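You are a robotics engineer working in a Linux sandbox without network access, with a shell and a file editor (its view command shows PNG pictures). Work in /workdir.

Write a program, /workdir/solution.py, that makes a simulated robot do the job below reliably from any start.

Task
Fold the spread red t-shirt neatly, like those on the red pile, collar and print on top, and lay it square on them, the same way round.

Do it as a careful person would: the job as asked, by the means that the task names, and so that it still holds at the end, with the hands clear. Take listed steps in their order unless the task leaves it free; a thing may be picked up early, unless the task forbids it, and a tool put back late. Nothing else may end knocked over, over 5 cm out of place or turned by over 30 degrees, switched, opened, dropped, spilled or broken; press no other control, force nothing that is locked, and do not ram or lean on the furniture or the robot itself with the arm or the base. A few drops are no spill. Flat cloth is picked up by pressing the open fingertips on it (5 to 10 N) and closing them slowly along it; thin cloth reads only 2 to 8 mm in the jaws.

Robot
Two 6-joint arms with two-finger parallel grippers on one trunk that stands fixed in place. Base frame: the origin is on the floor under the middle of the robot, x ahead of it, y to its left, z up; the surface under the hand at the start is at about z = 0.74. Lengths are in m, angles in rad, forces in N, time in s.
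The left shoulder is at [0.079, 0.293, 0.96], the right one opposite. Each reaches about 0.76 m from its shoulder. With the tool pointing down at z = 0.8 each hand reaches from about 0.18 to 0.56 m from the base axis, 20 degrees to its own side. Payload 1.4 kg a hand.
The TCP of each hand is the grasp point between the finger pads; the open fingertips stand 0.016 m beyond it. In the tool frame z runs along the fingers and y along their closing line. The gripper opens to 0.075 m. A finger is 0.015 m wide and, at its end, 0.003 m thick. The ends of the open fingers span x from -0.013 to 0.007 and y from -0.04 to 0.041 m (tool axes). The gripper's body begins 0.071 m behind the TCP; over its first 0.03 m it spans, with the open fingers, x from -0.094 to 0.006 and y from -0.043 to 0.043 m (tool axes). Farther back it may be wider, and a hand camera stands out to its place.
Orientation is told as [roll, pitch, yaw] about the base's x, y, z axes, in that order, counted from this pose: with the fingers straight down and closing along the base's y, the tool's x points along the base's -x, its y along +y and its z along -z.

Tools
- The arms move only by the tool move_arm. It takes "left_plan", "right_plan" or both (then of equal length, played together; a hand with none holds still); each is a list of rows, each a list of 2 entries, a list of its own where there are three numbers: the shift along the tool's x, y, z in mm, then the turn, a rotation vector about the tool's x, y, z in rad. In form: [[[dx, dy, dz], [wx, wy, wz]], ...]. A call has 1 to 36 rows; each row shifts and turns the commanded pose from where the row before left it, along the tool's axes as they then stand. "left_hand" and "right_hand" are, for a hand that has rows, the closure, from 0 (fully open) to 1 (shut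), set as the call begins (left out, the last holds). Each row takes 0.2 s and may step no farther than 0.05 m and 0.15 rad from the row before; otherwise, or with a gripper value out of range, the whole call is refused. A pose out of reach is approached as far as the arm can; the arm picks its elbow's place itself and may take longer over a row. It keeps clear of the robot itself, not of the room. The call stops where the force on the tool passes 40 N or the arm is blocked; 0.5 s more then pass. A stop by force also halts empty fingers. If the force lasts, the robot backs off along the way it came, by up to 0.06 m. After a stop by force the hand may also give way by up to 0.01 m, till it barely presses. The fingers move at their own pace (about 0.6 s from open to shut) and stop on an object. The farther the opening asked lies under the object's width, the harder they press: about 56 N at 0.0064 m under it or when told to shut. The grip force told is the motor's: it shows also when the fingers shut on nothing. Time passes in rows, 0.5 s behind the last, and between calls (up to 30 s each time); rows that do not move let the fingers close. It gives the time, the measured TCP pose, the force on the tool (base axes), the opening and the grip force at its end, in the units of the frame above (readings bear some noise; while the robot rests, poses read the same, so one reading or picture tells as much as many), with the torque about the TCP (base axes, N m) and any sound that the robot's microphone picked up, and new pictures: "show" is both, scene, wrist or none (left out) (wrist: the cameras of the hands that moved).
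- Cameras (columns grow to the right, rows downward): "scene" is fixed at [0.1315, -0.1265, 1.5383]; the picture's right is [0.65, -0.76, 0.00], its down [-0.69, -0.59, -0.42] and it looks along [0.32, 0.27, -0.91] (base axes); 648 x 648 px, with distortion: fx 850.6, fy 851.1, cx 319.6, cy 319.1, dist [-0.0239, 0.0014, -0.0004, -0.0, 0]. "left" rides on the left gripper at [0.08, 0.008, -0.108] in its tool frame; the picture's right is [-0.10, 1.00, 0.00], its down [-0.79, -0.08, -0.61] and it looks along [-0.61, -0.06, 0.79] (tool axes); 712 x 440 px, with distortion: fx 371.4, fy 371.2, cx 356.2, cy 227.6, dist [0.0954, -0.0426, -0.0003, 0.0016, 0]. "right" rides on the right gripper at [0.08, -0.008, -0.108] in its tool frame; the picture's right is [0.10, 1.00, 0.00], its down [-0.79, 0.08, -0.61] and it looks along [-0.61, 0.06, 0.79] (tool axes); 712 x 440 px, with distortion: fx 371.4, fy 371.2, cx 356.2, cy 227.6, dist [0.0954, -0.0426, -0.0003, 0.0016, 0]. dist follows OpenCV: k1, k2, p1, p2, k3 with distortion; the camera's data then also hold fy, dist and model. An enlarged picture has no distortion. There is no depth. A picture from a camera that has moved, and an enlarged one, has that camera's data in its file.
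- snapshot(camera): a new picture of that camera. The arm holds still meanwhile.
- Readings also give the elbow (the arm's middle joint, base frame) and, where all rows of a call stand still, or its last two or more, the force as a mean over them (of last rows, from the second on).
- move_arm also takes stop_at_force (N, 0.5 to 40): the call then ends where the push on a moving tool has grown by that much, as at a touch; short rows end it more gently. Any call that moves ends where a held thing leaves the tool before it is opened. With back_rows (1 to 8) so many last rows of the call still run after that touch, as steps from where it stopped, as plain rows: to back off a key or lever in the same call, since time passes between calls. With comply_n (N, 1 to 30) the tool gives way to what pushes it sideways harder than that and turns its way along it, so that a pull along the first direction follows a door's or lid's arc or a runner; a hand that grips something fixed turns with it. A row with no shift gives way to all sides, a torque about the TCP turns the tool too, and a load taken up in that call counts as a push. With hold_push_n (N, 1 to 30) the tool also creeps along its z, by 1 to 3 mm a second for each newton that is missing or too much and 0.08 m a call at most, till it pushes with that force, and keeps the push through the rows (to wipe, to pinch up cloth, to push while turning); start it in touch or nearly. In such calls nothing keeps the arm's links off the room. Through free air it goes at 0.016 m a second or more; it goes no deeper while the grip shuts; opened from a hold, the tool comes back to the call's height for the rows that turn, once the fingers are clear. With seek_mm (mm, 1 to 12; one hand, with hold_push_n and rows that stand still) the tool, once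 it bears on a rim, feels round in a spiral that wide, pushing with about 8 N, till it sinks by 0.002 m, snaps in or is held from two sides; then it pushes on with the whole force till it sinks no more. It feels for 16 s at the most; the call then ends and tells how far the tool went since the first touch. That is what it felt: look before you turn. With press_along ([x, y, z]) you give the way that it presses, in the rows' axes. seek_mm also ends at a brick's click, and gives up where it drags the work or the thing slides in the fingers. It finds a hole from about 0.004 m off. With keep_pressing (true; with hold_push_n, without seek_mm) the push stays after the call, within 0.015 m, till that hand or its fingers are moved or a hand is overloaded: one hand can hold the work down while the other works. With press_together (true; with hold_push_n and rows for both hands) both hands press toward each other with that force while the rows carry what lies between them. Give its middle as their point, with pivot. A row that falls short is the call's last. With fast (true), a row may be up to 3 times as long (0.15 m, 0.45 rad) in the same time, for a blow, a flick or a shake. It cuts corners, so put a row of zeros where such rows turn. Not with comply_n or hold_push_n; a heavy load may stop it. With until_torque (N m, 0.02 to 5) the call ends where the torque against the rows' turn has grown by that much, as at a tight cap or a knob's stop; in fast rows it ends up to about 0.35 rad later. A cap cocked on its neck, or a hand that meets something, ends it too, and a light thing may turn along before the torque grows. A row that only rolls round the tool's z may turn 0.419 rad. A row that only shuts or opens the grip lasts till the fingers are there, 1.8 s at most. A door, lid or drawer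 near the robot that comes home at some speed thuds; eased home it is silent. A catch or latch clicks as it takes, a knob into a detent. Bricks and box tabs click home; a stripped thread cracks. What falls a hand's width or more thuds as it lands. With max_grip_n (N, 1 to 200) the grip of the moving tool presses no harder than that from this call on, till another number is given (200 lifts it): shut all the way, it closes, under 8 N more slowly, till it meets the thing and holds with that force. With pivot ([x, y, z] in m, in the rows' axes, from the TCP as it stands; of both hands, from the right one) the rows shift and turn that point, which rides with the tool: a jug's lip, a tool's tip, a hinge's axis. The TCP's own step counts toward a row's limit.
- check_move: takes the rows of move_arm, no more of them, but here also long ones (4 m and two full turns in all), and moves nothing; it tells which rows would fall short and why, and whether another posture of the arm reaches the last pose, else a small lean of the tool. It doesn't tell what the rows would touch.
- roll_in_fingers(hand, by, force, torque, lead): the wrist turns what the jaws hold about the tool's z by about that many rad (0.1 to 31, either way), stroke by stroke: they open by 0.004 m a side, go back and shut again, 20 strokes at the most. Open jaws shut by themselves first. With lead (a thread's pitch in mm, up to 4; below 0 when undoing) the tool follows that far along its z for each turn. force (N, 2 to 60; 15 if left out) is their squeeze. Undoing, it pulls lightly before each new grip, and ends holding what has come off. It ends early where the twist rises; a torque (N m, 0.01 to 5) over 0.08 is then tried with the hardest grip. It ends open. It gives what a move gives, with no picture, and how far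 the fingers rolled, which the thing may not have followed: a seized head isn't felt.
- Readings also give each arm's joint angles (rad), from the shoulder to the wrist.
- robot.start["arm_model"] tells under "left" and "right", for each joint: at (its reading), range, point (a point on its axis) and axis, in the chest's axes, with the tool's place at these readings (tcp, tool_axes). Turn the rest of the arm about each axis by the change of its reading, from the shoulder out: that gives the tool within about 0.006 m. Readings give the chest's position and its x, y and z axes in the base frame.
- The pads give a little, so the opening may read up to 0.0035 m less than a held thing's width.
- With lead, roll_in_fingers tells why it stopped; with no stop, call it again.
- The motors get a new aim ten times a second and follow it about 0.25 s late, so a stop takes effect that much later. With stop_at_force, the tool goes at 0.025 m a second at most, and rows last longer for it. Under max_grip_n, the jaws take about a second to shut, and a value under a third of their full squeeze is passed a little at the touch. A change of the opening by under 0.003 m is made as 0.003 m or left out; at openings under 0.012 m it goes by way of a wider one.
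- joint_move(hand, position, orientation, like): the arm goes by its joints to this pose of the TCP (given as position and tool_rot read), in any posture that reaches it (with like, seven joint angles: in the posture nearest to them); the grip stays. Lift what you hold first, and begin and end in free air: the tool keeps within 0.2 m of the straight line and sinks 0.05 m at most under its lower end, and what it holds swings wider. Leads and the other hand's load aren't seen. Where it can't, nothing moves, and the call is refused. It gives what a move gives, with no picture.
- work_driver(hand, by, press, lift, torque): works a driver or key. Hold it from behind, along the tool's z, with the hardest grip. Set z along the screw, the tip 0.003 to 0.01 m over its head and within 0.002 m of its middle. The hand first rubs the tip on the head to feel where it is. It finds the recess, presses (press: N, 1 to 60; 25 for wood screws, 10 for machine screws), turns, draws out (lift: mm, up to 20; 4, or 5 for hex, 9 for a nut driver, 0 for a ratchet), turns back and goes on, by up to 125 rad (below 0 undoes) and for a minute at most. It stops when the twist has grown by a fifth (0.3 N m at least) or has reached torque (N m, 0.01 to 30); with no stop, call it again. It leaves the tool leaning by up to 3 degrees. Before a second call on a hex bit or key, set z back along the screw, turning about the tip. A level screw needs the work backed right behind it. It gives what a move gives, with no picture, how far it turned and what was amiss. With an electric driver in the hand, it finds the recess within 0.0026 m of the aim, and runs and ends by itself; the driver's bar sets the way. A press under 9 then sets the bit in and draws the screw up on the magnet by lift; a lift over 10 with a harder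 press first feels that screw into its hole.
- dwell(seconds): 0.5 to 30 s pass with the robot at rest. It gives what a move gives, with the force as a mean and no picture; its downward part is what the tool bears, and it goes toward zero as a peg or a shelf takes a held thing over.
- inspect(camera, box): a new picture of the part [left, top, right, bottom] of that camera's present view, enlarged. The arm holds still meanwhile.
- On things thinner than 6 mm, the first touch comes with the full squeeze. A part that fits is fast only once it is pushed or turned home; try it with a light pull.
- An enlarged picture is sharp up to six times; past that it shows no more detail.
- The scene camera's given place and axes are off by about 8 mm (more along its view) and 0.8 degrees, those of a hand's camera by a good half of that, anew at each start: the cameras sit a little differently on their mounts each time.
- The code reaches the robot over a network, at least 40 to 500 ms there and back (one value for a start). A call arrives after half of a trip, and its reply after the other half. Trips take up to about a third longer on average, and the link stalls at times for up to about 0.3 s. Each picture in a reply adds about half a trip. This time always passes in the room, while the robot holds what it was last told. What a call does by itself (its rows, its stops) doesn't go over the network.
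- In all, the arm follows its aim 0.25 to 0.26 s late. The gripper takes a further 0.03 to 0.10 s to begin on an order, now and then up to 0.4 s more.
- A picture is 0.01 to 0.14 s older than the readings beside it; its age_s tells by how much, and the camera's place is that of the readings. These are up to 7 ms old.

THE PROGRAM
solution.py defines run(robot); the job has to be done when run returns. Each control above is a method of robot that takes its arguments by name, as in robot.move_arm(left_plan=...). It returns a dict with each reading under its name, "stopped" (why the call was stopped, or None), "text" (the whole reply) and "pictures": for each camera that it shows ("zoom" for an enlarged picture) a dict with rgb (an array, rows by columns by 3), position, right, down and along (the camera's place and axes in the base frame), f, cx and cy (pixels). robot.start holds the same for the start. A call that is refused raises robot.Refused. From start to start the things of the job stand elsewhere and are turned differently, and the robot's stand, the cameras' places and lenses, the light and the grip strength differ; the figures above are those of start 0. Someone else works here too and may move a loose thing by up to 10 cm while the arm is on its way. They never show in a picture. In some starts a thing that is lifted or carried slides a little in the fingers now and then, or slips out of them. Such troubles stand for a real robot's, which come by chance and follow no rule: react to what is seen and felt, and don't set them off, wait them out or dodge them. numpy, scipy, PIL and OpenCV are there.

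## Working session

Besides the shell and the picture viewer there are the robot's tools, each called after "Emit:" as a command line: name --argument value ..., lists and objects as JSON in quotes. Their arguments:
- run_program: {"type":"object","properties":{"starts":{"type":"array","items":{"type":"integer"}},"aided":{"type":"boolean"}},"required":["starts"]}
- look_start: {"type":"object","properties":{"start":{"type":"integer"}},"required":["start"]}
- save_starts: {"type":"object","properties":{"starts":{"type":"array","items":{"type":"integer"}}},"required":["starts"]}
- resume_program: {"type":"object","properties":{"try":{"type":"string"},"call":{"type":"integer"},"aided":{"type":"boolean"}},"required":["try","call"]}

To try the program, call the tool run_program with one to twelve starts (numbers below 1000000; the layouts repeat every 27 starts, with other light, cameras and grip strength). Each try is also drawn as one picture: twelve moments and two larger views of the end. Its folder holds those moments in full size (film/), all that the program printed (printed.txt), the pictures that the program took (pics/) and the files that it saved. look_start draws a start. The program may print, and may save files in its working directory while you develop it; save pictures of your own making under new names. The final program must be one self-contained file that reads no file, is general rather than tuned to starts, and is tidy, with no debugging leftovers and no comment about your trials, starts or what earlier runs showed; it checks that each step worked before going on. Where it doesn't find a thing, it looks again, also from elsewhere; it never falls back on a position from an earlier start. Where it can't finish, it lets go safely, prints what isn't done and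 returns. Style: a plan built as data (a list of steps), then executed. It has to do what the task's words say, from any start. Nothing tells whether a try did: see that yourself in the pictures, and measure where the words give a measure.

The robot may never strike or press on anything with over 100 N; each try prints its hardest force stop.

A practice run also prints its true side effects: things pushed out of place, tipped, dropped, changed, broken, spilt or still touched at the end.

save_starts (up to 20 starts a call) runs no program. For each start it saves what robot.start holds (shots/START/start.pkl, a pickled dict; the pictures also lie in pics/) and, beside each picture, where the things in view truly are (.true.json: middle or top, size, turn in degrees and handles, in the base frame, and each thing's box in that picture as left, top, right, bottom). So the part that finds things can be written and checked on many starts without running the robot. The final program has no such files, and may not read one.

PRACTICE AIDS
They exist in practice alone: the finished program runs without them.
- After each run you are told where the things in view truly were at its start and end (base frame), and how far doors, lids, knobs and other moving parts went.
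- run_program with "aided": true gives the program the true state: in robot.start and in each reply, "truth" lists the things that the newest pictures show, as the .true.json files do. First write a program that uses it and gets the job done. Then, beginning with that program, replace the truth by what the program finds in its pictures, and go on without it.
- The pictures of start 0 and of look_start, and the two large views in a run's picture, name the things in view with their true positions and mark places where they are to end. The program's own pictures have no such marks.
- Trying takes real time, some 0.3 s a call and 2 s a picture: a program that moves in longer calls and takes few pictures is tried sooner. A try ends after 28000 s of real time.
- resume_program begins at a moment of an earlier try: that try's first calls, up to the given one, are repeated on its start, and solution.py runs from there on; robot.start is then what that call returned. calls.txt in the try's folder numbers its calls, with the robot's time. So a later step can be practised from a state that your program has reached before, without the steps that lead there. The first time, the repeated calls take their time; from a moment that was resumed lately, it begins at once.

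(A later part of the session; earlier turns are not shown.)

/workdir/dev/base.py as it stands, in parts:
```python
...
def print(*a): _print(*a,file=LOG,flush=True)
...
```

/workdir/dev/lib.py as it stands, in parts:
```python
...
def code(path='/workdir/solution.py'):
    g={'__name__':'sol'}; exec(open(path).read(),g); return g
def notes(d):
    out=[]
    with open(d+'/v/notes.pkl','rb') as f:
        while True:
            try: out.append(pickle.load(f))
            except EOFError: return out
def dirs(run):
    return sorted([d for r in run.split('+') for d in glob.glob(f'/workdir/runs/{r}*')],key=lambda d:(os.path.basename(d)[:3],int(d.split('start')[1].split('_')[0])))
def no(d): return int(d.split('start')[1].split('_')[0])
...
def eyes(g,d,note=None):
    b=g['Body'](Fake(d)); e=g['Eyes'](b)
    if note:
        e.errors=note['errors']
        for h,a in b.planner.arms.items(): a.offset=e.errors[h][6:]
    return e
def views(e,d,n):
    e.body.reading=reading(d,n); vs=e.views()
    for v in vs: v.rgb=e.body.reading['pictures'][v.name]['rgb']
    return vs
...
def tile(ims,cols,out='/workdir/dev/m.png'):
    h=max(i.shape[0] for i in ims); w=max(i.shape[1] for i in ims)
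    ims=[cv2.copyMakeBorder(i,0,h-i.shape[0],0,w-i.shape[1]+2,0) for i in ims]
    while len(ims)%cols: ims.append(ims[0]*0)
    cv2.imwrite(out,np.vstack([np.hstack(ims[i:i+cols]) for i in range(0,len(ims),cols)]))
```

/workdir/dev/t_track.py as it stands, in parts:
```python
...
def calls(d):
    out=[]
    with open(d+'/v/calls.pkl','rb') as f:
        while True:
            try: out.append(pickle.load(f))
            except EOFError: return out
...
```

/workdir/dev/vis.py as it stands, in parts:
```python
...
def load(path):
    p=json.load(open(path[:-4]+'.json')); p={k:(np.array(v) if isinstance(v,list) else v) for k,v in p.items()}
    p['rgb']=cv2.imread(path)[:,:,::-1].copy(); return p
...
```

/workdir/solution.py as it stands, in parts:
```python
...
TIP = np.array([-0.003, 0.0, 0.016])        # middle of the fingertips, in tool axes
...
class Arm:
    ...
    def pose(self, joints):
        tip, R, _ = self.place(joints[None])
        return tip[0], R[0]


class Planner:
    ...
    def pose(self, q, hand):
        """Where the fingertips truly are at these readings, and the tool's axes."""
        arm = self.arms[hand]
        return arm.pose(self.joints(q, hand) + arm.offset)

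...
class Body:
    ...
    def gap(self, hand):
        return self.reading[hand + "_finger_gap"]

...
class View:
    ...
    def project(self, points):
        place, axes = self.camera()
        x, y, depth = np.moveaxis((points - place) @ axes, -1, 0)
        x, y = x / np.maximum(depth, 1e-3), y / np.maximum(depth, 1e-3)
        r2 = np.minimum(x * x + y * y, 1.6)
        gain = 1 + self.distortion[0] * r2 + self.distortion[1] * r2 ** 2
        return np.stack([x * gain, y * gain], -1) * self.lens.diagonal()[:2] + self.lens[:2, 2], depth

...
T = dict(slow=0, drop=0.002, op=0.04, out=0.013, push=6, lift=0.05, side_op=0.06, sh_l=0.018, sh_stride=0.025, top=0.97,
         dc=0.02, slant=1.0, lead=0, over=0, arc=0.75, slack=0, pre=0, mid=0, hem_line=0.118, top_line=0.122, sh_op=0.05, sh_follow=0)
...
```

View /workdir/dev/m.png

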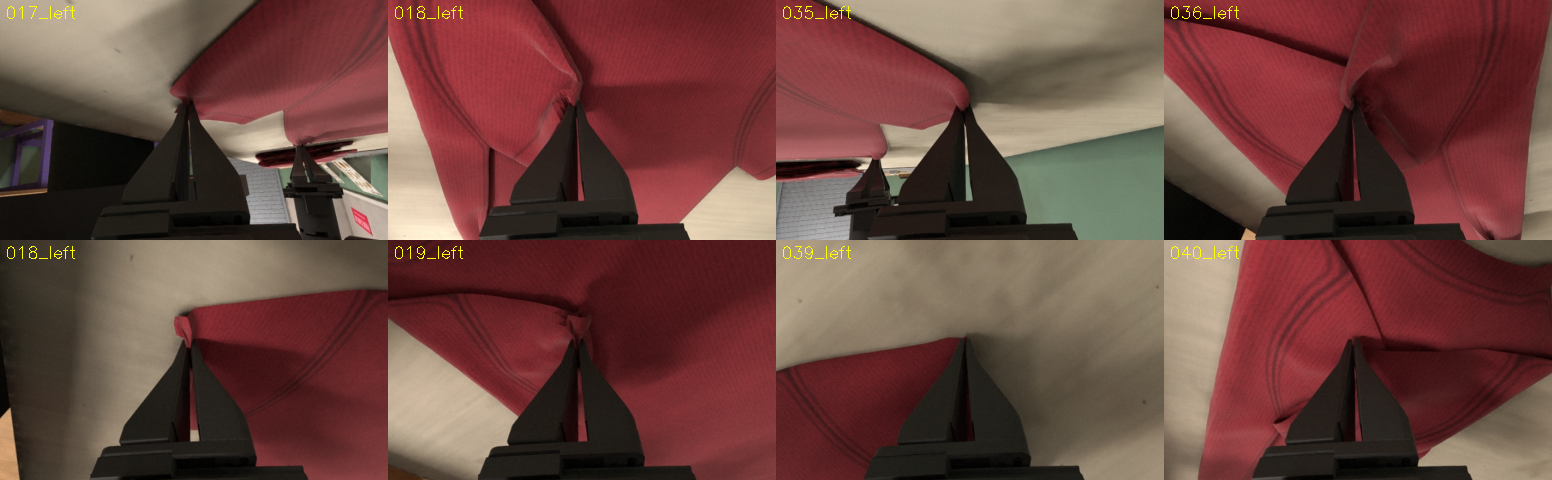

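```bash
cd /workdir/dev; cat > t_track2.py <<'EOF'
from t_track import *
from scipy.spatial.transform import Rotation as Ro
run=sys.argv[1]; D=[]
for d in dirs(run):
    g=code(d+'/solution.py'); C=calls(d); J=g['Arm'].JOINTS; e=eyes(g,d); PL=e.planner; TIP=g['TIP']; st=e.body.robot.start
    for k,h in enumerate(g['HANDS']):
        arm=PL.arms[h]
        def fk(q):
            t,R=arm.pose(q); return t-R@TIP,R
        def ik(p,R,q):
            return least_squares(lambda x:np.r_[fk(x)[0]-p,0.2*g['turn_vector'](R.T@fk(x)[1])],q).x
        qp=np.array(st[h+'_joint angles'])[J]; p,R=fk(qp); seg=0; cprev=qp
        for i,(kw,o,way,planned) in enumerate(C):
            q=np.array(o[h+'_joint angles'])[J]
            if h+'_plan' not in kw: continue
            if 'hold_push_n' in kw or o['stopped']:
                p,R=fk(q); seg=i; cprev=q; qp=q; continue
            rows=kw[h+'_plan']; path=[]
            for s,w in rows:
                p=p+R@np.array(s)/1000; R=R@g['turn'](w); path.append((p,R))
            c=ik(p,R,q); c1=ik(*path[-2],c) if len(path)>1 else cprev
            D.append(np.r_[no(d),k,seg,i,q-c,way[6*k:6*k+6],q,c-c1,len(rows),fk(q)[0]-p]); cprev=c; qp=q
np.save('track2.npy',np.array(D))
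EOF
time OMP_NUM_THREADS=1 python3 t_track2.py 016; python3 - <<'EOF'
import numpy as np
np.set_printoptions(precision=4,suppress=True,linewidth=200)
D=np.load('/workdir/dev/track2.npy')
m=D[:,2]==0
print(m.sum())
for s in (1,4):
  for r in D[m&(D[:,0]==s)&(D[:,1]==0)]: print(int(r[3]),r[4:10],r[10:16].round(1),r[22:28].round(2))
for j in range(6):
    A=np.c_[D[m,10+j],D[m,22+j],np.ones(m.sum()),np.sin(D[m,17]),np.sin(D[m,17]+D[m,18])]; y=D[m,4+j]
    x=np.linalg.lstsq(A,y,rcond=None)[0]; print(j,x,'sd',y.std().round(4),(y-A@x).std().round(4))
EOF
```

```text
168
0 [ 0.0036 -0.0146  0.0144 -0.0004  0.0095  0.0059] [-1.  1. -1. -1. -1. -1.] [-0.06  0.02 -0.01 -0.   -0.01 -0.13]
1 [-0.003  -0.0123  0.0128 -0.0088  0.0079  0.004 ] [ 1.  1. -1.  1. -1. -1.] [ 0.02  0.04 -0.04  0.02 -0.02 -0.03]
2 [-0.003   0.009  -0.0035 -0.0032 -0.005  -0.0072] [ 1. -1.  1.  1.  1.  1.] [ 0.05 -0.    0.01  0.02  0.04  0.19]
3 [ 0.0043 -0.0099 -0.0054  0.0035  0.0058 -0.0065] [-1.  1.  1. -1. -1.  1.] [-0.01  0.01  0.01 -0.01 -0.01  0.1 ]
4 [ 0.002  -0.011   0.0128 -0.01   -0.0077 -0.0082] [-1.  1. -1.  1.  1.  1.] [-0.01  0.04 -0.08  0.05  0.01  0.12]
5 [ 0.0043 -0.0132  0.0108 -0.0057  0.0033  0.0055] [-1.  1. -1.  1. -1. -1.] [-0.    0.03 -0.04  0.01 -0.01 -0.1 ]
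6 [ 0.0058 -0.0168  0.0129  0.0011  0.0039  0.0042] [-1.  1.  1. -1. -1. -1.] [-0.    0.02  0.   -0.02 -0.   -0.  ]
0 [ 0.004  -0.0079  0.0046  0.0073  0.0057  0.0046] [-1.  1. -1. -1. -1. -1.] [-0.05  0.02 -0.01 -0.01 -0.01 -0.13]
1 [-0.002  -0.005   0.002   0.0009  0.0086  0.0048] [ 1.  1. -1.  1. -1. -1.] [ 0.02  0.04 -0.05  0.03 -0.02 -0.04]
2 [-0.0078  0.011  -0.0123  0.0008 -0.0042 -0.0144] [ 1. -1.  1.  1.  1.  1.] [ 0.04 -0.01  0.02  0.01  0.04  0.18]
3 [ 0.0055 -0.0067 -0.0115  0.0088  0.0045 -0.0073] [-1.  1.  1. -1. -1.  1.] [-0.01  0.02  0.01 -0.01 -0.01  0.1 ]
4 [ 0.0036 -0.0136  0.0137 -0.0068 -0.0055 -0.0042] [-1.  1. -1.  1.  1.  1.] [-0.    0.04 -0.08  0.05  0.01  0.13]
5 [-0.0034 -0.0114  0.0062 -0.0032  0.0083  0.0011] [ 1.  1. -1.  1. -1. -1.] [ 0.    0.03 -0.05  0.02 -0.01 -0.1 ]
6 [ 0.0005 -0.0212  0.0164 -0.011   0.0039 -0.0012] [ 0.3  1.  -1.  -1.  -1.   0.3] [-0.    0.02 -0.   -0.02 -0.    0.  ]
0 [-0.0034  0.0127 -0.0013  0.0015  0.0006] sd 0.0039 0.0026
1 [-0.0081 -0.0299  0.0062 -0.0061 -0.005 ] sd 0.0086 0.0058
2 [-0.0039 -0.0859 -0.0012 -0.0033  0.0028] sd 0.0122 0.0102
3 [-0.002  -0.0769  0.0037 -0.0019 -0.003 ] sd 0.0073 0.0061
4 [-0.0045 -0.0311 -0.0021 -0.      0.0026] sd 0.0055 0.0024
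5 [-0.0039 -0.0094 -0.0025  0.0004  0.0027] sd 0.006 0.0035
real	0m19.210s
user	0m19.185s
sys	0m0.084s
```

```bash
cd /workdir/dev; cat > t_tips.py <<'EOF'
from lib import *
ims=[]
for d in dirs('016'):
    g=code(d+'/solution.py'); nt=[n for n in notes(d) if n['what']=='hover'][0]; e=eyes(g,d,nt)
    for v in views(e,d,nt['n']):
        if v.name=='scene': continue
        tip,R=e.body.pose(v.name); gap=e.body.gap(v.name); im=np.ascontiguousarray(v.rgb[:,:,::-1]); k=3
        im=cv2.resize(im[140:260,240:470],None,fx=k,fy=k,interpolation=cv2.INTER_CUBIC); im=np.clip(im*1.5,0,255).astype(np.uint8)
        for s in (-1,1):
            for dx in (0,0.01,-0.01):
                px=v.project((tip+R@[dx,s*(gap/2+0.001),0])[None])[0][0]; cv2.circle(im,np.int32((px-[240,140]+0.5)*k).tolist(),4,(0,255,255) if dx==0 else (255,255,0),-1)
        ims.append(cv2.resize(im,None,fx=0.38,fy=0.38,interpolation=cv2.INTER_AREA))
tile(ims,6)
print(e.planner.arms['right'].range)
EOF
python3 t_tips.py
```

```text
[[-2.583  3.019]
 [-1.536  2.059]
 [ 0.035  3.054]
 [-1.536  1.536]
 [ 0.035  3.107]
 [-2.059  2.059]]
```

View /workdir/dev/m.png

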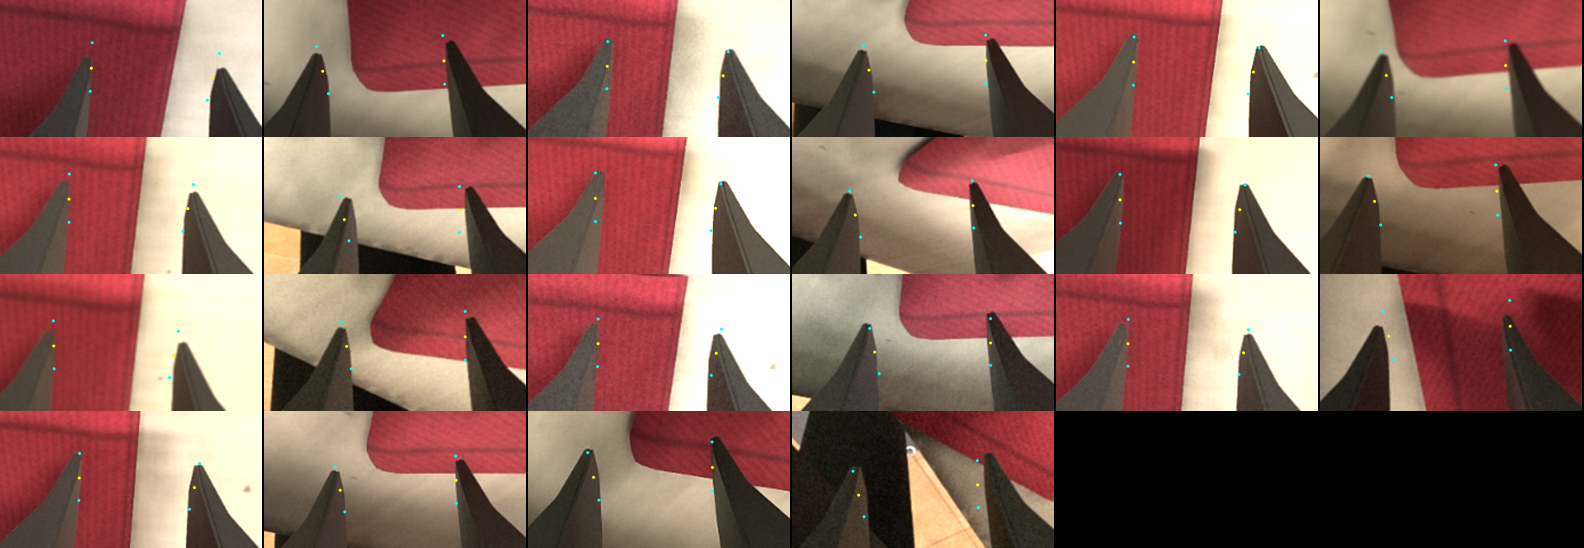

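```bash
cd /workdir && ls && cat mk.sh && cat src/a_motion.py
```

```text
dev
mk.sh
pics
runs
shots
solution.py
src
start0
#!/bin/bash
# dev build: mk.sh 'VARIANTS=...'
cd /workdir; cat src/a_motion.py src/b_vision.py src/c_job.py dev/wrap.py > solution.py; echo "${1:-VARIANTS=[{\}]}" >> solution.py
import numpy as np
import cv2
from scipy.ndimage import map_coordinates
from scipy.spatial.transform import Rotation

HANDS = ("left", "right")
TABLE_Z = 0.74
MAX_GAP = 0.075
TIP = np.array([-0.003, 0.0, 0.016])        # middle of the fingertips, in tool axes
DOWN = np.diag([-1.0, 1.0, -1.0])           # tool axes with the fingers straight down
PLATE_FRONT, PLATE_LOW, PLATE_TOP = 0.165, 0.80, 0.868   # the plate that carries the arms
LAG = np.tile([0.003, 0.010, 0.007, 0.004, 0.005, 0.004], 2)   # by which friction holds each joint back

# Balls that cover an arm: link (upper arm, forearm, wrist, hand), centre in its axes, radius.
BALLS = [(0, .13, 0, 0, .04), (0, .26, 0, 0, .055),
         (1, .077, 0, .02, .037), (1, .14, 0, .035, .04), (1, .2, 0, 0, .035),
         (2, .005, 0, 0, .048), (2, .04, 0, -.08, .03), (2, .071, 0, -.075, .037),
         (2, .046, 0, -.006, .03),
         (3, -.046, 0, -.152, .035), (3, -.046, 0, -.115, .032),
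         (3, -.08, .032, -.084, .02), (3, -.08, -.032, -.084, .02),
         (3, -.008, .028, -.08, .018), (3, -.008, -.028, -.08, .018),
         (3, .085, 0, -.108, .02), (3, .035, 0, -.12, .01),
         (3, 0, .025, -.04, .014), (3, 0, -.025, -.04, .014), (3, 0, 0, 0, .015)]
RADII = np.array([ball[4] for ball in BALLS])
BULKY = slice(0, 17)                        # all but the fingers


class Failure(Exception):
    """A step could not be done."""


def turn(vector):
    return Rotation.from_rotvec(vector).as_matrix()


def turn_vector(matrix):
    return Rotation.from_matrix(matrix).as_rotvec()


def wrap(angle):
    return (angle + np.pi) % (2 * np.pi) - np.pi


def unit(angle):
    return np.array([np.cos(angle), np.sin(angle)])


def spin(angle):
    return np.array([unit(angle), unit(angle + np.pi / 2)]).T


def attitude(R):
    """Yaw of the closing line, its slope (lean), and the tool's tilt about it."""
    return np.stack([np.arctan2(-R[..., 0, 1], R[..., 1, 1]),
                     np.arcsin(np.clip(R[..., 2, 1], -1, 1)),
                     np.arctan2(-R[..., 2, 0], -R[..., 2, 2])], -1)


# ---------------------------------------------------------------- moving the arms

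class Goal:
    """Where the fingertips are wanted, in which attitude, and how much each part matters."""

    def __init__(self, place, z, yaw=0.0, lean=0.0, tilt=0.0, care=(1.0, 1.0, 1.0), firm=1.0):
        self.tip = np.array([place[0], place[1], z], float)
        self.angles = np.array([yaw, lean, tilt], float)
        self.care = np.array(care, float)
        self.firm = firm


class Arm:
    """Forward kinematics of one arm, for many postures at once."""

    JOINTS = [0, 1, 3, 4, 5, 6]

    def __init__(self, model, chest):
        self.at, self.range, point, axis = (np.array(model[key], float)[self.JOINTS]
                                            for key in ("at", "range", "point", "axis"))
        self.point = point + chest
        axis /= np.linalg.norm(axis, axis=1)[:, None]
        self.cross = np.array([np.cross(np.eye(3), a) for a in axis])
        self.tcp = np.array(model["tcp"]) + chest
        self.axes = Rotation.from_matrix(np.array(model["tool_axes"]).T).as_matrix()
        self.offset = np.zeros(6)           # what the true joint angles have over their readings
        p, pitch = self.point, axis[3]
        frames = []
        for origin, x in ((p[1], p[2] - p[1]), (p[2], p[3] - p[2]),
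                          (p[3], axis[4] * np.sign(axis[4] @ (p[4] - p[3])))):
            x = x / np.linalg.norm(x)
            frames.append((origin, np.c_[x, pitch, np.cross(x, pitch)]))
        frames.append((self.tcp, self.axes))
        self.balls = np.array([frames[b[0]][0] + frames[b[0]][1] @ b[1:4] for b in BALLS])
        self.ball_joint = np.array([(1, 2, 3, 5)[b[0]] for b in BALLS])

    def place(self, postures):
        """Fingertips, tool axes and ball centres for each row of joint angles."""
        n = len(postures)
        R, t = np.tile(np.eye(3), (n, 1, 1)), np.zeros((n, 3))
        balls = np.empty((n, len(BALLS), 3))
        for i, K in enumerate(self.cross):
            a = (postures[:, i] - self.at[i])[:, None, None]
            Q = np.eye(3) + np.sin(a) * K + (1 - np.cos(a)) * (K @ K)
            t = t + np.einsum("nij,nj->ni", R, self.point[i] - Q @ self.point[i])
            R = R @ Q
            mine = self.ball_joint == i
            balls[:, mine] = np.einsum("nij,kj->nki", R, self.balls[mine]) + t[:, None]
        return R @ (self.tcp + self.axes @ TIP) + t, R @ self.axes, balls

    def pose(self, joints):
        tip, R, _ = self.place(joints[None])
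        return tip[0], R[0]


class Planner:
    """Finds postures of both arms that meet their goals and keep clear of everything else."""

    def __init__(self, start):
        chest = np.array(start["chest position"])
        self.arms = {h: Arm(start["arm_model"][h], chest) for h in HANDS}
        self.obstacles = []                 # boxes as (middle, half size)

    @staticmethod
    def joints(q, hand):
        return q[..., :6] if hand == "left" else q[..., 6:]

    def pose(self, q, hand):
        """Where the fingertips truly are at these readings, and the tool's axes."""
        arm = self.arms[hand]
        return arm.pose(self.joints(q, hand) + arm.offset)

    def _misfit(self, q, goals, before, stay):
        parts, balls = [stay * (q - before)], []
        for hand, arm in self.arms.items():
            joints = self.joints(q, hand)
            tip, R, centres = arm.place(joints + arm.offset)
            balls.append(centres)
            goal = goals.get(hand)
            if goal is None:
                parts.append(300 * (joints - self.joints(before, hand)))
                continue
            parts += [400 * goal.firm * (tip - goal.tip), goal.care * wrap(attitude(R) - goal.angles)]
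            slack = np.minimum(joints - arm.range[:, 0], arm.range[:, 1] - joints)
            parts.append(40 * np.minimum(slack - 0.1, 0))
            parts.append(10 * np.minimum(joints[:, 2:3] - 0.62, 0))
            x, z = centres[:, 2:, 0], centres[:, 2:, 2]
            off = np.stack([x - PLATE_FRONT, np.maximum(z - PLATE_TOP, PLATE_LOW - z)], -1)
            parts.append(200 * np.minimum(self._outside(off) - RADII[2:] - 0.015, 0))
            parts.append(200 * np.minimum(centres[:, BULKY, 2] - RADII[BULKY] - TABLE_Z - 0.02, 0))
            for middle, half in self.obstacles:
                off = np.abs(centres[:, BULKY] - middle) - half
                parts.append(200 * np.minimum(self._outside(off) - RADII[BULKY] - 0.012, 0))
        apart = np.linalg.norm(balls[0][:, :, None] - balls[1][:, None], axis=-1)
        apart = apart - RADII[:, None] - RADII[None]
        parts.append(200 * np.minimum(apart.min(axis=2) - 0.035, 0))
        return np.hstack(parts)

    @staticmethod
    def _outside(off):
        return np.linalg.norm(np.maximum(off, 0), axis=-1) + np.minimum(off.max(axis=-1), 0)

    def solve(self, goals, before, stay=0.3):
        """The twelve joint angles, near those before, that fit the goals best."""
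        q, damping = before.copy(), 1.0
        for _ in range(60):
            r = self._misfit(np.vstack([q, q + 1e-5 * np.eye(12)]), goals, before, stay)
            J = (r[1:] - r[0]).T / 1e-5
            tries = damping * np.array([0.03, 0.3, 3.0, 30.0, 300.0, 3000.0])
            steps = np.array([np.linalg.solve(J.T @ J + d * np.eye(12), -J.T @ r[0]) for d in tries])
            steps *= np.minimum(1, 0.3 / (np.abs(steps).max(axis=1, keepdims=True) + 1e-12))
            costs = (self._misfit(q + steps, goals, before, stay) ** 2).sum(axis=1)
            best = costs.argmin()
            if costs[best] > r[0] @ r[0] - 1e-5:
                break
            q, damping = q + steps[best], float(np.clip(tries[best], 0.1, 1e3))
        return q

    def route(self, waypoints, q, stride):
        """Postures along straight lines through the waypoints (each a goal for the same hands)."""
        postures, last = [], None
        for goals in waypoints:
            here = {h: self.pose(q, h) for h in goals}
            begin = {h: last[h].angles if last else attitude(here[h][1]) for h in goals}
            count = max(max(np.linalg.norm(g.tip - here[h][0]) / stride,
                            abs(g.angles[0] - begin[h][0]) / 0.3,
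                            np.linalg.norm(g.angles[1:] - begin[h][1:]) / 0.14) for h, g in goals.items())
            count = max(1, int(np.ceil(count - 0.05)))
            for i in range(1, count + 1):
                s = i / count
                between = {h: Goal((1 - s) * here[h][0] + s * g.tip, (1 - s) * here[h][0][2] + s * g.tip[2],
                                   *(begin[h] + s * (g.angles - begin[h])), care=g.care, firm=g.firm)
                           for h, g in goals.items()}
                q = self.solve(between, q, stay=0.3 if i < count else 0.1)
                postures.append(q)
            last = goals
        return postures


class Body:
    """Moves the real arms along planned routes and keeps the latest readings."""

    def __init__(self, robot):
        self.robot = robot
        self.reading = robot.start
        self.planner = Planner(robot.start)
        self.way = np.zeros(12)             # the way that each joint moved last
        self.aim = {h: self.commanded(self.posture(), h) for h in HANDS}

    def posture(self):
        return np.concatenate([np.array(self.reading[h + "_joint angles"])[Arm.JOINTS] for h in HANDS])

    def commanded(self, q, hand):
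        """The TCP and tool axes that the robot reckons for these joint angles."""
        tip, R = self.planner.arms[hand].pose(self.planner.joints(q, hand))
        return tip - R @ TIP, R

    def pose(self, hand):
        return self.planner.pose(self.posture(), hand)

    def tip(self, hand):
        return self.pose(hand)[0]

    def gap(self, hand):
        return self.reading[hand + "_finger_gap"]

    def here(self, hand, shift=(0, 0), rise=0.0, **options):
        """A goal at, or near, where the hand is now."""
        tip, R = self.pose(hand)
        return Goal(tip[:2] + shift, tip[2] + rise, *attitude(R), **options)

    def send(self, rows, gaps=None, **options):
        """One call of move_arm. Tells whether it ran to its end."""
        for hand, gap in (gaps or {}).items():
            options[hand + "_hand"] = float(np.clip(1 - gap / MAX_GAP, 0, 1))
        self.reading = self.robot.move_arm(**{h + "_plan": r for h, r in rows.items()}, **options)
        done = not self.reading["stopped"] and "out of reach" not in self.reading["text"]
        for hand in rows:
            if done and "hold_push_n" in options:
                (p, R), now = self.aim[hand], self.commanded(self.posture(), hand)[0]
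                self.aim[hand] = p + R[:, 2] * ((now - p) @ R[:, 2] + 0.003), R
            else:
                self.aim[hand] = self.commanded(self.posture() + LAG * self.way, hand)
        return done

    def wait(self, hands, count=1, **options):
        return self.send({h: [[[0, 0, 0], [0, 0, 0]]] * count for h in hands}, **options)

    def play(self, poses, show="none", **options):
        """Commands equally long lists of (TCP, axes), one for each moving hand."""
        rows, ends = {h: [] for h in poses}, []
        now = {h: self.aim[h] for h in poses}
        for step in zip(*poses.values()):
            step = dict(zip(poses, step))
            shift = {h: p - now[h][0] for h, (p, R) in step.items()}
            twist = {h: turn_vector(now[h][1].T @ R) for h, (p, R) in step.items()}
            count = int(max(max(np.linalg.norm(shift[h]) / 0.049, np.linalg.norm(twist[h]) / 0.148)
                            for h in step)) + 1
            for i in range(count):
                ends.append({})
                for h in step:
                    p, R = now[h]
                    rows[h].append([(1000 * (R @ turn(twist[h] * i / count)).T @ shift[h] / count).tolist(),
                                    (twist[h] / count).tolist()])
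                    ends[-1][h] = p + shift[h] * (i + 1) / count, R @ turn(twist[h] * (i + 1) / count)
            now = step
        for i in range(0, len(ends), 36):
            self.aim.update(ends[i:i + 36][-1])
            if not self.send({h: r[i:i + 36] for h, r in rows.items()},
                             show=show if i + 36 >= len(ends) else "none", **options):
                return False
        return True

    def move(self, waypoints, stride=0.045, **options):
        """Goes through the waypoints, leading each joint by its lag. Tells whether it got through."""
        if isinstance(waypoints, dict):
            waypoints = [waypoints]
        last, poses = self.posture(), {h: [] for h in waypoints[0]}
        for q in self.planner.route(waypoints, last, stride):
            self.way = np.clip(self.way + (q - last) / 0.004, -1, 1)
            last = q
            for hand in poses:
                poses[hand].append(self.commanded(q + LAG * self.way, hand))
        return self.play(poses, **options)

    def shove(self, waypoints, stride, **options):
        """Like move, for hands that bear on something: what the command is ahead of them stays."""
        first = self.posture()
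        postures = self.planner.route(waypoints, first, stride)
        poses = {}
        for hand in waypoints[0]:
            (p0, R0), (p, R) = self.commanded(first, hand), self.aim[hand]
            poses[hand] = [(pi + p - p0, R @ R0.T @ Ri) for pi, Ri in (self.commanded(q, hand) for q in postures)]
        return self.play(poses, **options)

    def settle(self, goals, within=0.003, **options):
        """Makes up for what the soft joints leave short of these goals. Tells what is left."""
        for tried in range(3):
            error = max(np.linalg.norm(g.tip - self.tip(h)) for h, g in goals.items())
            if error < within * (1 + tried / 2) or tried == 2:
                return error
            self.move(goals, **options)
```

```bash
cd /workdir && cat src/b_vision.py
```

```text
# ---------------------------------------------------------------- shapes

# Half of the spread shirt's outline, as (along, across) from the middle of the hem.
HALF_OUTLINE = np.array([(0, .182), (.29, .182), (.275, .219), (.375, .278), (.452, .148),
                         (.485, .066), (.498, .057), (.487, .03), (.484, 0)])
SHOULDER = 0.47                             # from the hem to where a side fold meets the shoulder
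OPEN = 1.0                                  # stands for a fold line that is not there yet


def outline_distances():
    """A map of the signed distance to the spread shirt's outline, in steps of 1 mm."""
    corners = np.vstack([HALF_OUTLINE, HALF_OUTLINE[-2::-1] * [1, -1]]) + [0.2, 0.45]
    inside = cv2.fillPoly(np.zeros((900, 900), np.uint8), [np.int32(corners[:, ::-1] * 1000)], 1)
    depth = [cv2.distanceTransform(m, cv2.DIST_L2, cv2.DIST_MASK_PRECISE) for m in (1 - inside, inside)]
    return cv2.GaussianBlur(depth[0] - depth[1], (0, 0), 1.0) / 1000


OUTLINE = outline_distances()


class Shape:
    """Something flat that lies on the table: place, heading and sizes in one vector, and its heights."""

    def __init__(self, values, heights):
        self.values = np.array(values, float)
        self.heights = heights

    @property
    def heading(self):
        return self.values[2]

    @property
    def sizes(self):
        return self.values[3:]

    def at(self, along, across=0.0):
        return self.values[:2] + spin(self.heading) @ [along, across]

    def own(self, points):
        return (points - self.values[:2]) @ spin(self.heading)

    def changed(self, values):
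        return type(self)(values, self.heights)

    def moved(self, middle, heading):
        """The same shape with its middle and heading as given."""
        return self.changed([*(middle - self.MIDDLE * unit(heading)), heading, *self.sizes])

    @property
    def middle(self):
        return self.at(self.MIDDLE)


class Shirt(Shape):
    """The shirt at full length. Sizes: its left and its right fold line, each at hem and shoulder."""

    MIDDLE = 0.255

    def edge(self, side, along):
        """How far from the centre line that side is folded."""
        hem, shoulder = self.sizes[:2] if side > 0 else self.sizes[2:]
        return hem + (shoulder - hem) * along / SHOULDER

    def distance(self, points):
        along, across = self.own(points).T
        spread = map_coordinates(OUTLINE, [along * 1000 + 200, across * 1000 + 450], order=1, mode="nearest")
        return np.max([spread, across - self.edge(1, along), -across - self.edge(-1, along)], axis=0)

    def spread(self):
        return np.where(self.sizes < OPEN / 2, 0.01, 0.0)


class Packet(Shape):
    """A folded shirt or a pile of them, headed toward the collar. Sizes: length and width."""

    MIDDLE = 0.0
    ROUNDING = 0.01

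    def distance(self, points):
        off = np.abs(self.own(points)) - self.sizes / 2 + self.ROUNDING
        return np.linalg.norm(np.maximum(off, 0), axis=1) + np.minimum(off.max(axis=1), 0) - self.ROUNDING

    def spread(self):
        return np.full(2, 0.015)


# ---------------------------------------------------------------- seeing

CELL = 0.005
GRID = np.stack(np.meshgrid(np.arange(-0.1, 1.1, CELL), np.arange(-1.0, 0.8, CELL), indexing="ij"), -1)


def fit(misfit, guess, spread, weight, scales=(0.02, 0.008, 0.004, 0.003)):
    """Robust least squares: the values, each within about its spread of the guess, of least misfit."""
    free = np.diag(spread)[spread > 0]
    x = np.zeros(len(free))
    for scale in scales:
        for _ in range(3):
            r = misfit(guess + x @ free)
            J = np.array([misfit(guess + x @ free + 0.01 * step) - r for step in free]).T / 0.01
            w = weight * scale ** 2 / (scale ** 2 + r ** 2) ** 2
            x -= np.linalg.solve(J.T @ (w[:, None] * J) + np.eye(len(x)), J.T @ (w * r) + x)
    return guess + x @ free


class View:
    """One picture: where it shows red cloth and bare table, and the sight lines along their border."""

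    def __init__(self, eyes, name, picture, q):
        self.eyes, self.name, self.q = eyes, name, q
        self.told = np.array(picture["position"]), np.array([picture[k] for k in ("right", "down", "along")]).T
        self.lens = np.array([[picture["f"], 0, picture["cx"]],
                              [0, picture.get("fy", picture["f"]), picture["cy"]], [0, 0, 1]])
        self.distortion = np.array(picture.get("dist", np.zeros(5)), float)
        colour = cv2.GaussianBlur(np.float32(picture["rgb"]), (0, 0), 1.0)
        red, green = colour[..., 0], colour[..., 1]
        cloth = cv2.morphologyEx(np.uint8((red - green) / (red + 8) > 0.36), cv2.MORPH_OPEN, np.ones((3, 3)))
        borders = [c for c in cv2.findContours(cloth, cv2.RETR_EXTERNAL, cv2.CHAIN_APPROX_NONE)[0] if len(c) > 60]
        filled = cv2.drawContours(np.zeros_like(cloth), borders, -1, 1, cv2.FILLED)
        free = self._clear_of_arms(cloth.shape)
        bright = green > 0.5 * np.percentile(green[cloth == 0], 80)
        table = np.uint8(bright & (filled == 0) & free)
        self.kind = np.float32(filled & free) - table
        self.printed = np.float32(bright & (filled > cloth) & free)
        beside_table = cv2.dilate(cv2.erode(table, np.ones((3, 3))), np.ones((9, 9))) & free
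        beside_table[:2] = beside_table[-2:] = beside_table[:, :2] = beside_table[:, -2:] = 0
        pixels = np.vstack([c[:, 0] for c in borders] + [np.zeros((1, 2), int)])
        pixels = pixels[beside_table[pixels[:, 1], pixels[:, 0]] > 0][::5]
        self.lines = np.ones((len(pixels), 3))
        if len(pixels):
            self.lines[:, :2] = cv2.undistortPoints(np.float64(pixels[:, None]), self.lens, self.distortion)[:, 0]

    def _clear_of_arms(self, size):
        free = np.ones(size, np.uint8)
        for hand, arm in self.eyes.planner.arms.items():
            if hand != self.name:
                balls = arm.place((Planner.joints(self.q, hand) + arm.offset)[None])[2][0]
                pixels, depths = self.project(balls)
                for pixel, depth, radius in zip(pixels, depths, RADII):
                    if depth > 0.05 and np.abs(pixel).max() < 2000:
                        cv2.circle(free, np.int32(pixel).tolist(), int(self.lens[0, 0] * (radius + 0.025) / depth), 0, -1)
        return free > 0

    def camera(self, errors=None):
        """The camera's true place and axes, given the errors of its mount and of its arm's joints."""
        errors = self.eyes.errors[self.name] if errors is None else errors
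        place, axes = self.told
        if self.name == "scene":
            return place + errors[:3], turn(errors[3:6]) @ axes
        joints = Planner.joints(self.q, self.name)
        tips, (told, true), _ = self.eyes.planner.arms[self.name].place(np.array([joints, joints + errors[6:]]))
        return tips[1] + true @ (told.T @ (place - tips[0]) + errors[:3]), true @ turn(errors[3:6]) @ told.T @ axes

    def project(self, points):
        place, axes = self.camera()
        x, y, depth = np.moveaxis((points - place) @ axes, -1, 0)
        x, y = x / np.maximum(depth, 1e-3), y / np.maximum(depth, 1e-3)
        r2 = np.minimum(x * x + y * y, 1.6)
        gain = 1 + self.distortion[0] * r2 + self.distortion[1] * r2 ** 2
        return np.stack([x * gain, y * gain], -1) * self.lens.diagonal()[:2] + self.lens[:2, 2], depth

    def from_above(self, image, z):
        """What the image holds for each cell of the grid, taken to lie at that height."""
        pixels = np.float32(np.clip(self.project(np.dstack([GRID, np.full(GRID.shape[:2], z)]))[0], -9999, 9999))
        return cv2.remap(image, pixels[..., 0], pixels[..., 1], cv2.INTER_NEAREST)

    def border(self, heights, errors=None):
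        """Where the border's sight lines cross each of these heights."""
        place, axes = self.camera(errors)
        lines = self.lines @ axes.T
        slope = lines[:, :2] / np.minimum(lines[:, 2:], -0.05)
        return np.array([place[:2] + slope * (z - place[2]) for z in heights])


def clearance(shape, border):
    """By how much each sight line passes the shape; below zero where it cuts into it."""
    return shape.distance(border.reshape(-1, 2)).reshape(border.shape[:2]).min(axis=0)


class Eyes:
    """Calibrates the three cameras and both arms, and finds shapes in their pictures."""

    # Place and turn of a camera on its mount; for a hand also the offsets of its arm's joints.
    SCENE_SPREAD = np.array([0.009] * 3 + [0.012] * 3)
    HAND_SPREAD = np.array([0.004] * 3 + [0.006] * 3 + [0.01, 0.025, 0.03, 0.05, 0.05, 0.08])

    def __init__(self, body):
        self.body, self.planner = body, body.planner
        self.errors = {"scene": np.zeros(6), "left": np.zeros(12), "right": np.zeros(12)}

    def views(self):
        """The pictures that came with the latest reading."""
        return [View(self, name, picture, self.body.posture())
                for name, picture in self.body.reading["pictures"].items()]

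    def search(self, views, expected, reach, swing, others=()):
        """The shape at the place and heading, this near to the expected, that covers the red best."""
        seen = np.sign(sum(v.from_above(v.kind, np.mean(expected.heights)) * (2 if v.name == "scene" else 1)
                           for v in views))
        for other in others:
            seen[other.distance(GRID.reshape(-1, 2)).reshape(seen.shape) < 0.025] = 0
        half = 70
        patch = (np.stack(np.indices((2 * half + 1,) * 2), -1).reshape(-1, 2) - half) * CELL
        middles = GRID[half:-half, half:-half]
        best = (-np.inf, None)
        for heading in expected.heading + np.arange(-swing, swing + 0.01, 0.08):
            distance = expected.moved(np.zeros(2), heading).distance(patch).reshape(2 * half + 1, -1)
            score = cv2.matchTemplate(seen, np.float32(np.where(distance < 0, 1, -1.0 * (distance < 0.02))), cv2.TM_CCORR)
            away = np.linalg.norm(middles - expected.middle, axis=-1)
            score = np.where(away < reach, score - 50 * away, -np.inf)
            cell = np.unravel_index(score.argmax(), score.shape)
            best = max(best, (score[cell], expected.moved(middles[cell], heading)), key=lambda pair: pair[0])
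        return best[1]

    def border(self, views, shape, others=(), within=0.05):
        """The border lines that may belong to the shape, and how much each one counts."""
        borders, weights = [], []
        for view in views:
            border = view.border(shape.heights)
            near = np.abs(clearance(shape, border))
            mine = near < within
            for other in others:
                mine &= near < np.abs(clearance(other, view.border(other.heights)))
            place = view.camera()[0]
            slant = np.linalg.norm(border[0] - place[:2], axis=1) / (place[2] - TABLE_Z)
            borders.append(border[:, mine])
            weights.append(((0.3 if view.name == "scene" else 0.1) / (1 + slant ** 4))[mine])
        return np.concatenate(borders, axis=1), np.concatenate(weights)

    def refine(self, views, shape, others=(), spread=None):
        """The shape fitted to the borders in the pictures, and the share of them that it meets."""
        border, weights = self.border(views, shape, others)
        if weights.sum() < 3:
            return shape, 0.0
        spread = np.r_[0.03, 0.03, 0.1, shape.spread()] if spread is None else spread
        shape = shape.changed(fit(lambda v: clearance(shape.changed(v), border), shape.values, spread, weights))
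        return shape, weights @ (np.abs(clearance(shape, border)) < 0.008) / weights.sum()

    def calibrate(self, views, shirt, others):
        """Finds the errors of cameras and joints with which all views of the spread shirt agree."""
        parts = {"scene": slice(3, 9), "left": slice(9, 21), "right": slice(21, 33)}
        spread = np.r_[0.05, 0.05, 0.1, self.SCENE_SPREAD, self.HAND_SPREAD, self.HAND_SPREAD]
        mine, weights = [], []
        for view in views:
            border = view.border(shirt.heights)
            near = np.abs(clearance(shirt, border))
            keep = (near < 0.08) & (np.linalg.norm(border[0] - view.camera()[0][:2], axis=1) < 0.65)
            for other in others:
                keep &= near < np.abs(clearance(other, view.border(other.heights)))
            mine.append(keep)
            weights.append(np.full(keep.sum(), 0.3 if view.name == "scene" else 0.1))
        borders = {}

        def misfits(values):
            moved = shirt.changed([*values[:3], *shirt.sizes])
            for i, view in enumerate(views):
                errors = values[parts[view.name]]
                key = (i, errors.tobytes())
                if key not in borders:
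                    borders[key] = view.border(shirt.heights, errors)[:, mine[i]]
                yield clearance(moved, borders[key])

        values = fit(lambda v: np.concatenate(list(misfits(v))), np.r_[shirt.values[:3], np.zeros(30)],
                     spread, np.concatenate(weights), scales=(0.04, 0.02, 0.008, 0.004))
        self.errors = {name: values[part] for name, part in parts.items()}
        for hand, arm in self.planner.arms.items():
            arm.offset = self.errors[hand][6:]
        worst = max(np.median(np.abs(m)) for m in misfits(values) if len(m) > 20)
        return shirt.changed([*values[:3], *shirt.sizes]), worst
```

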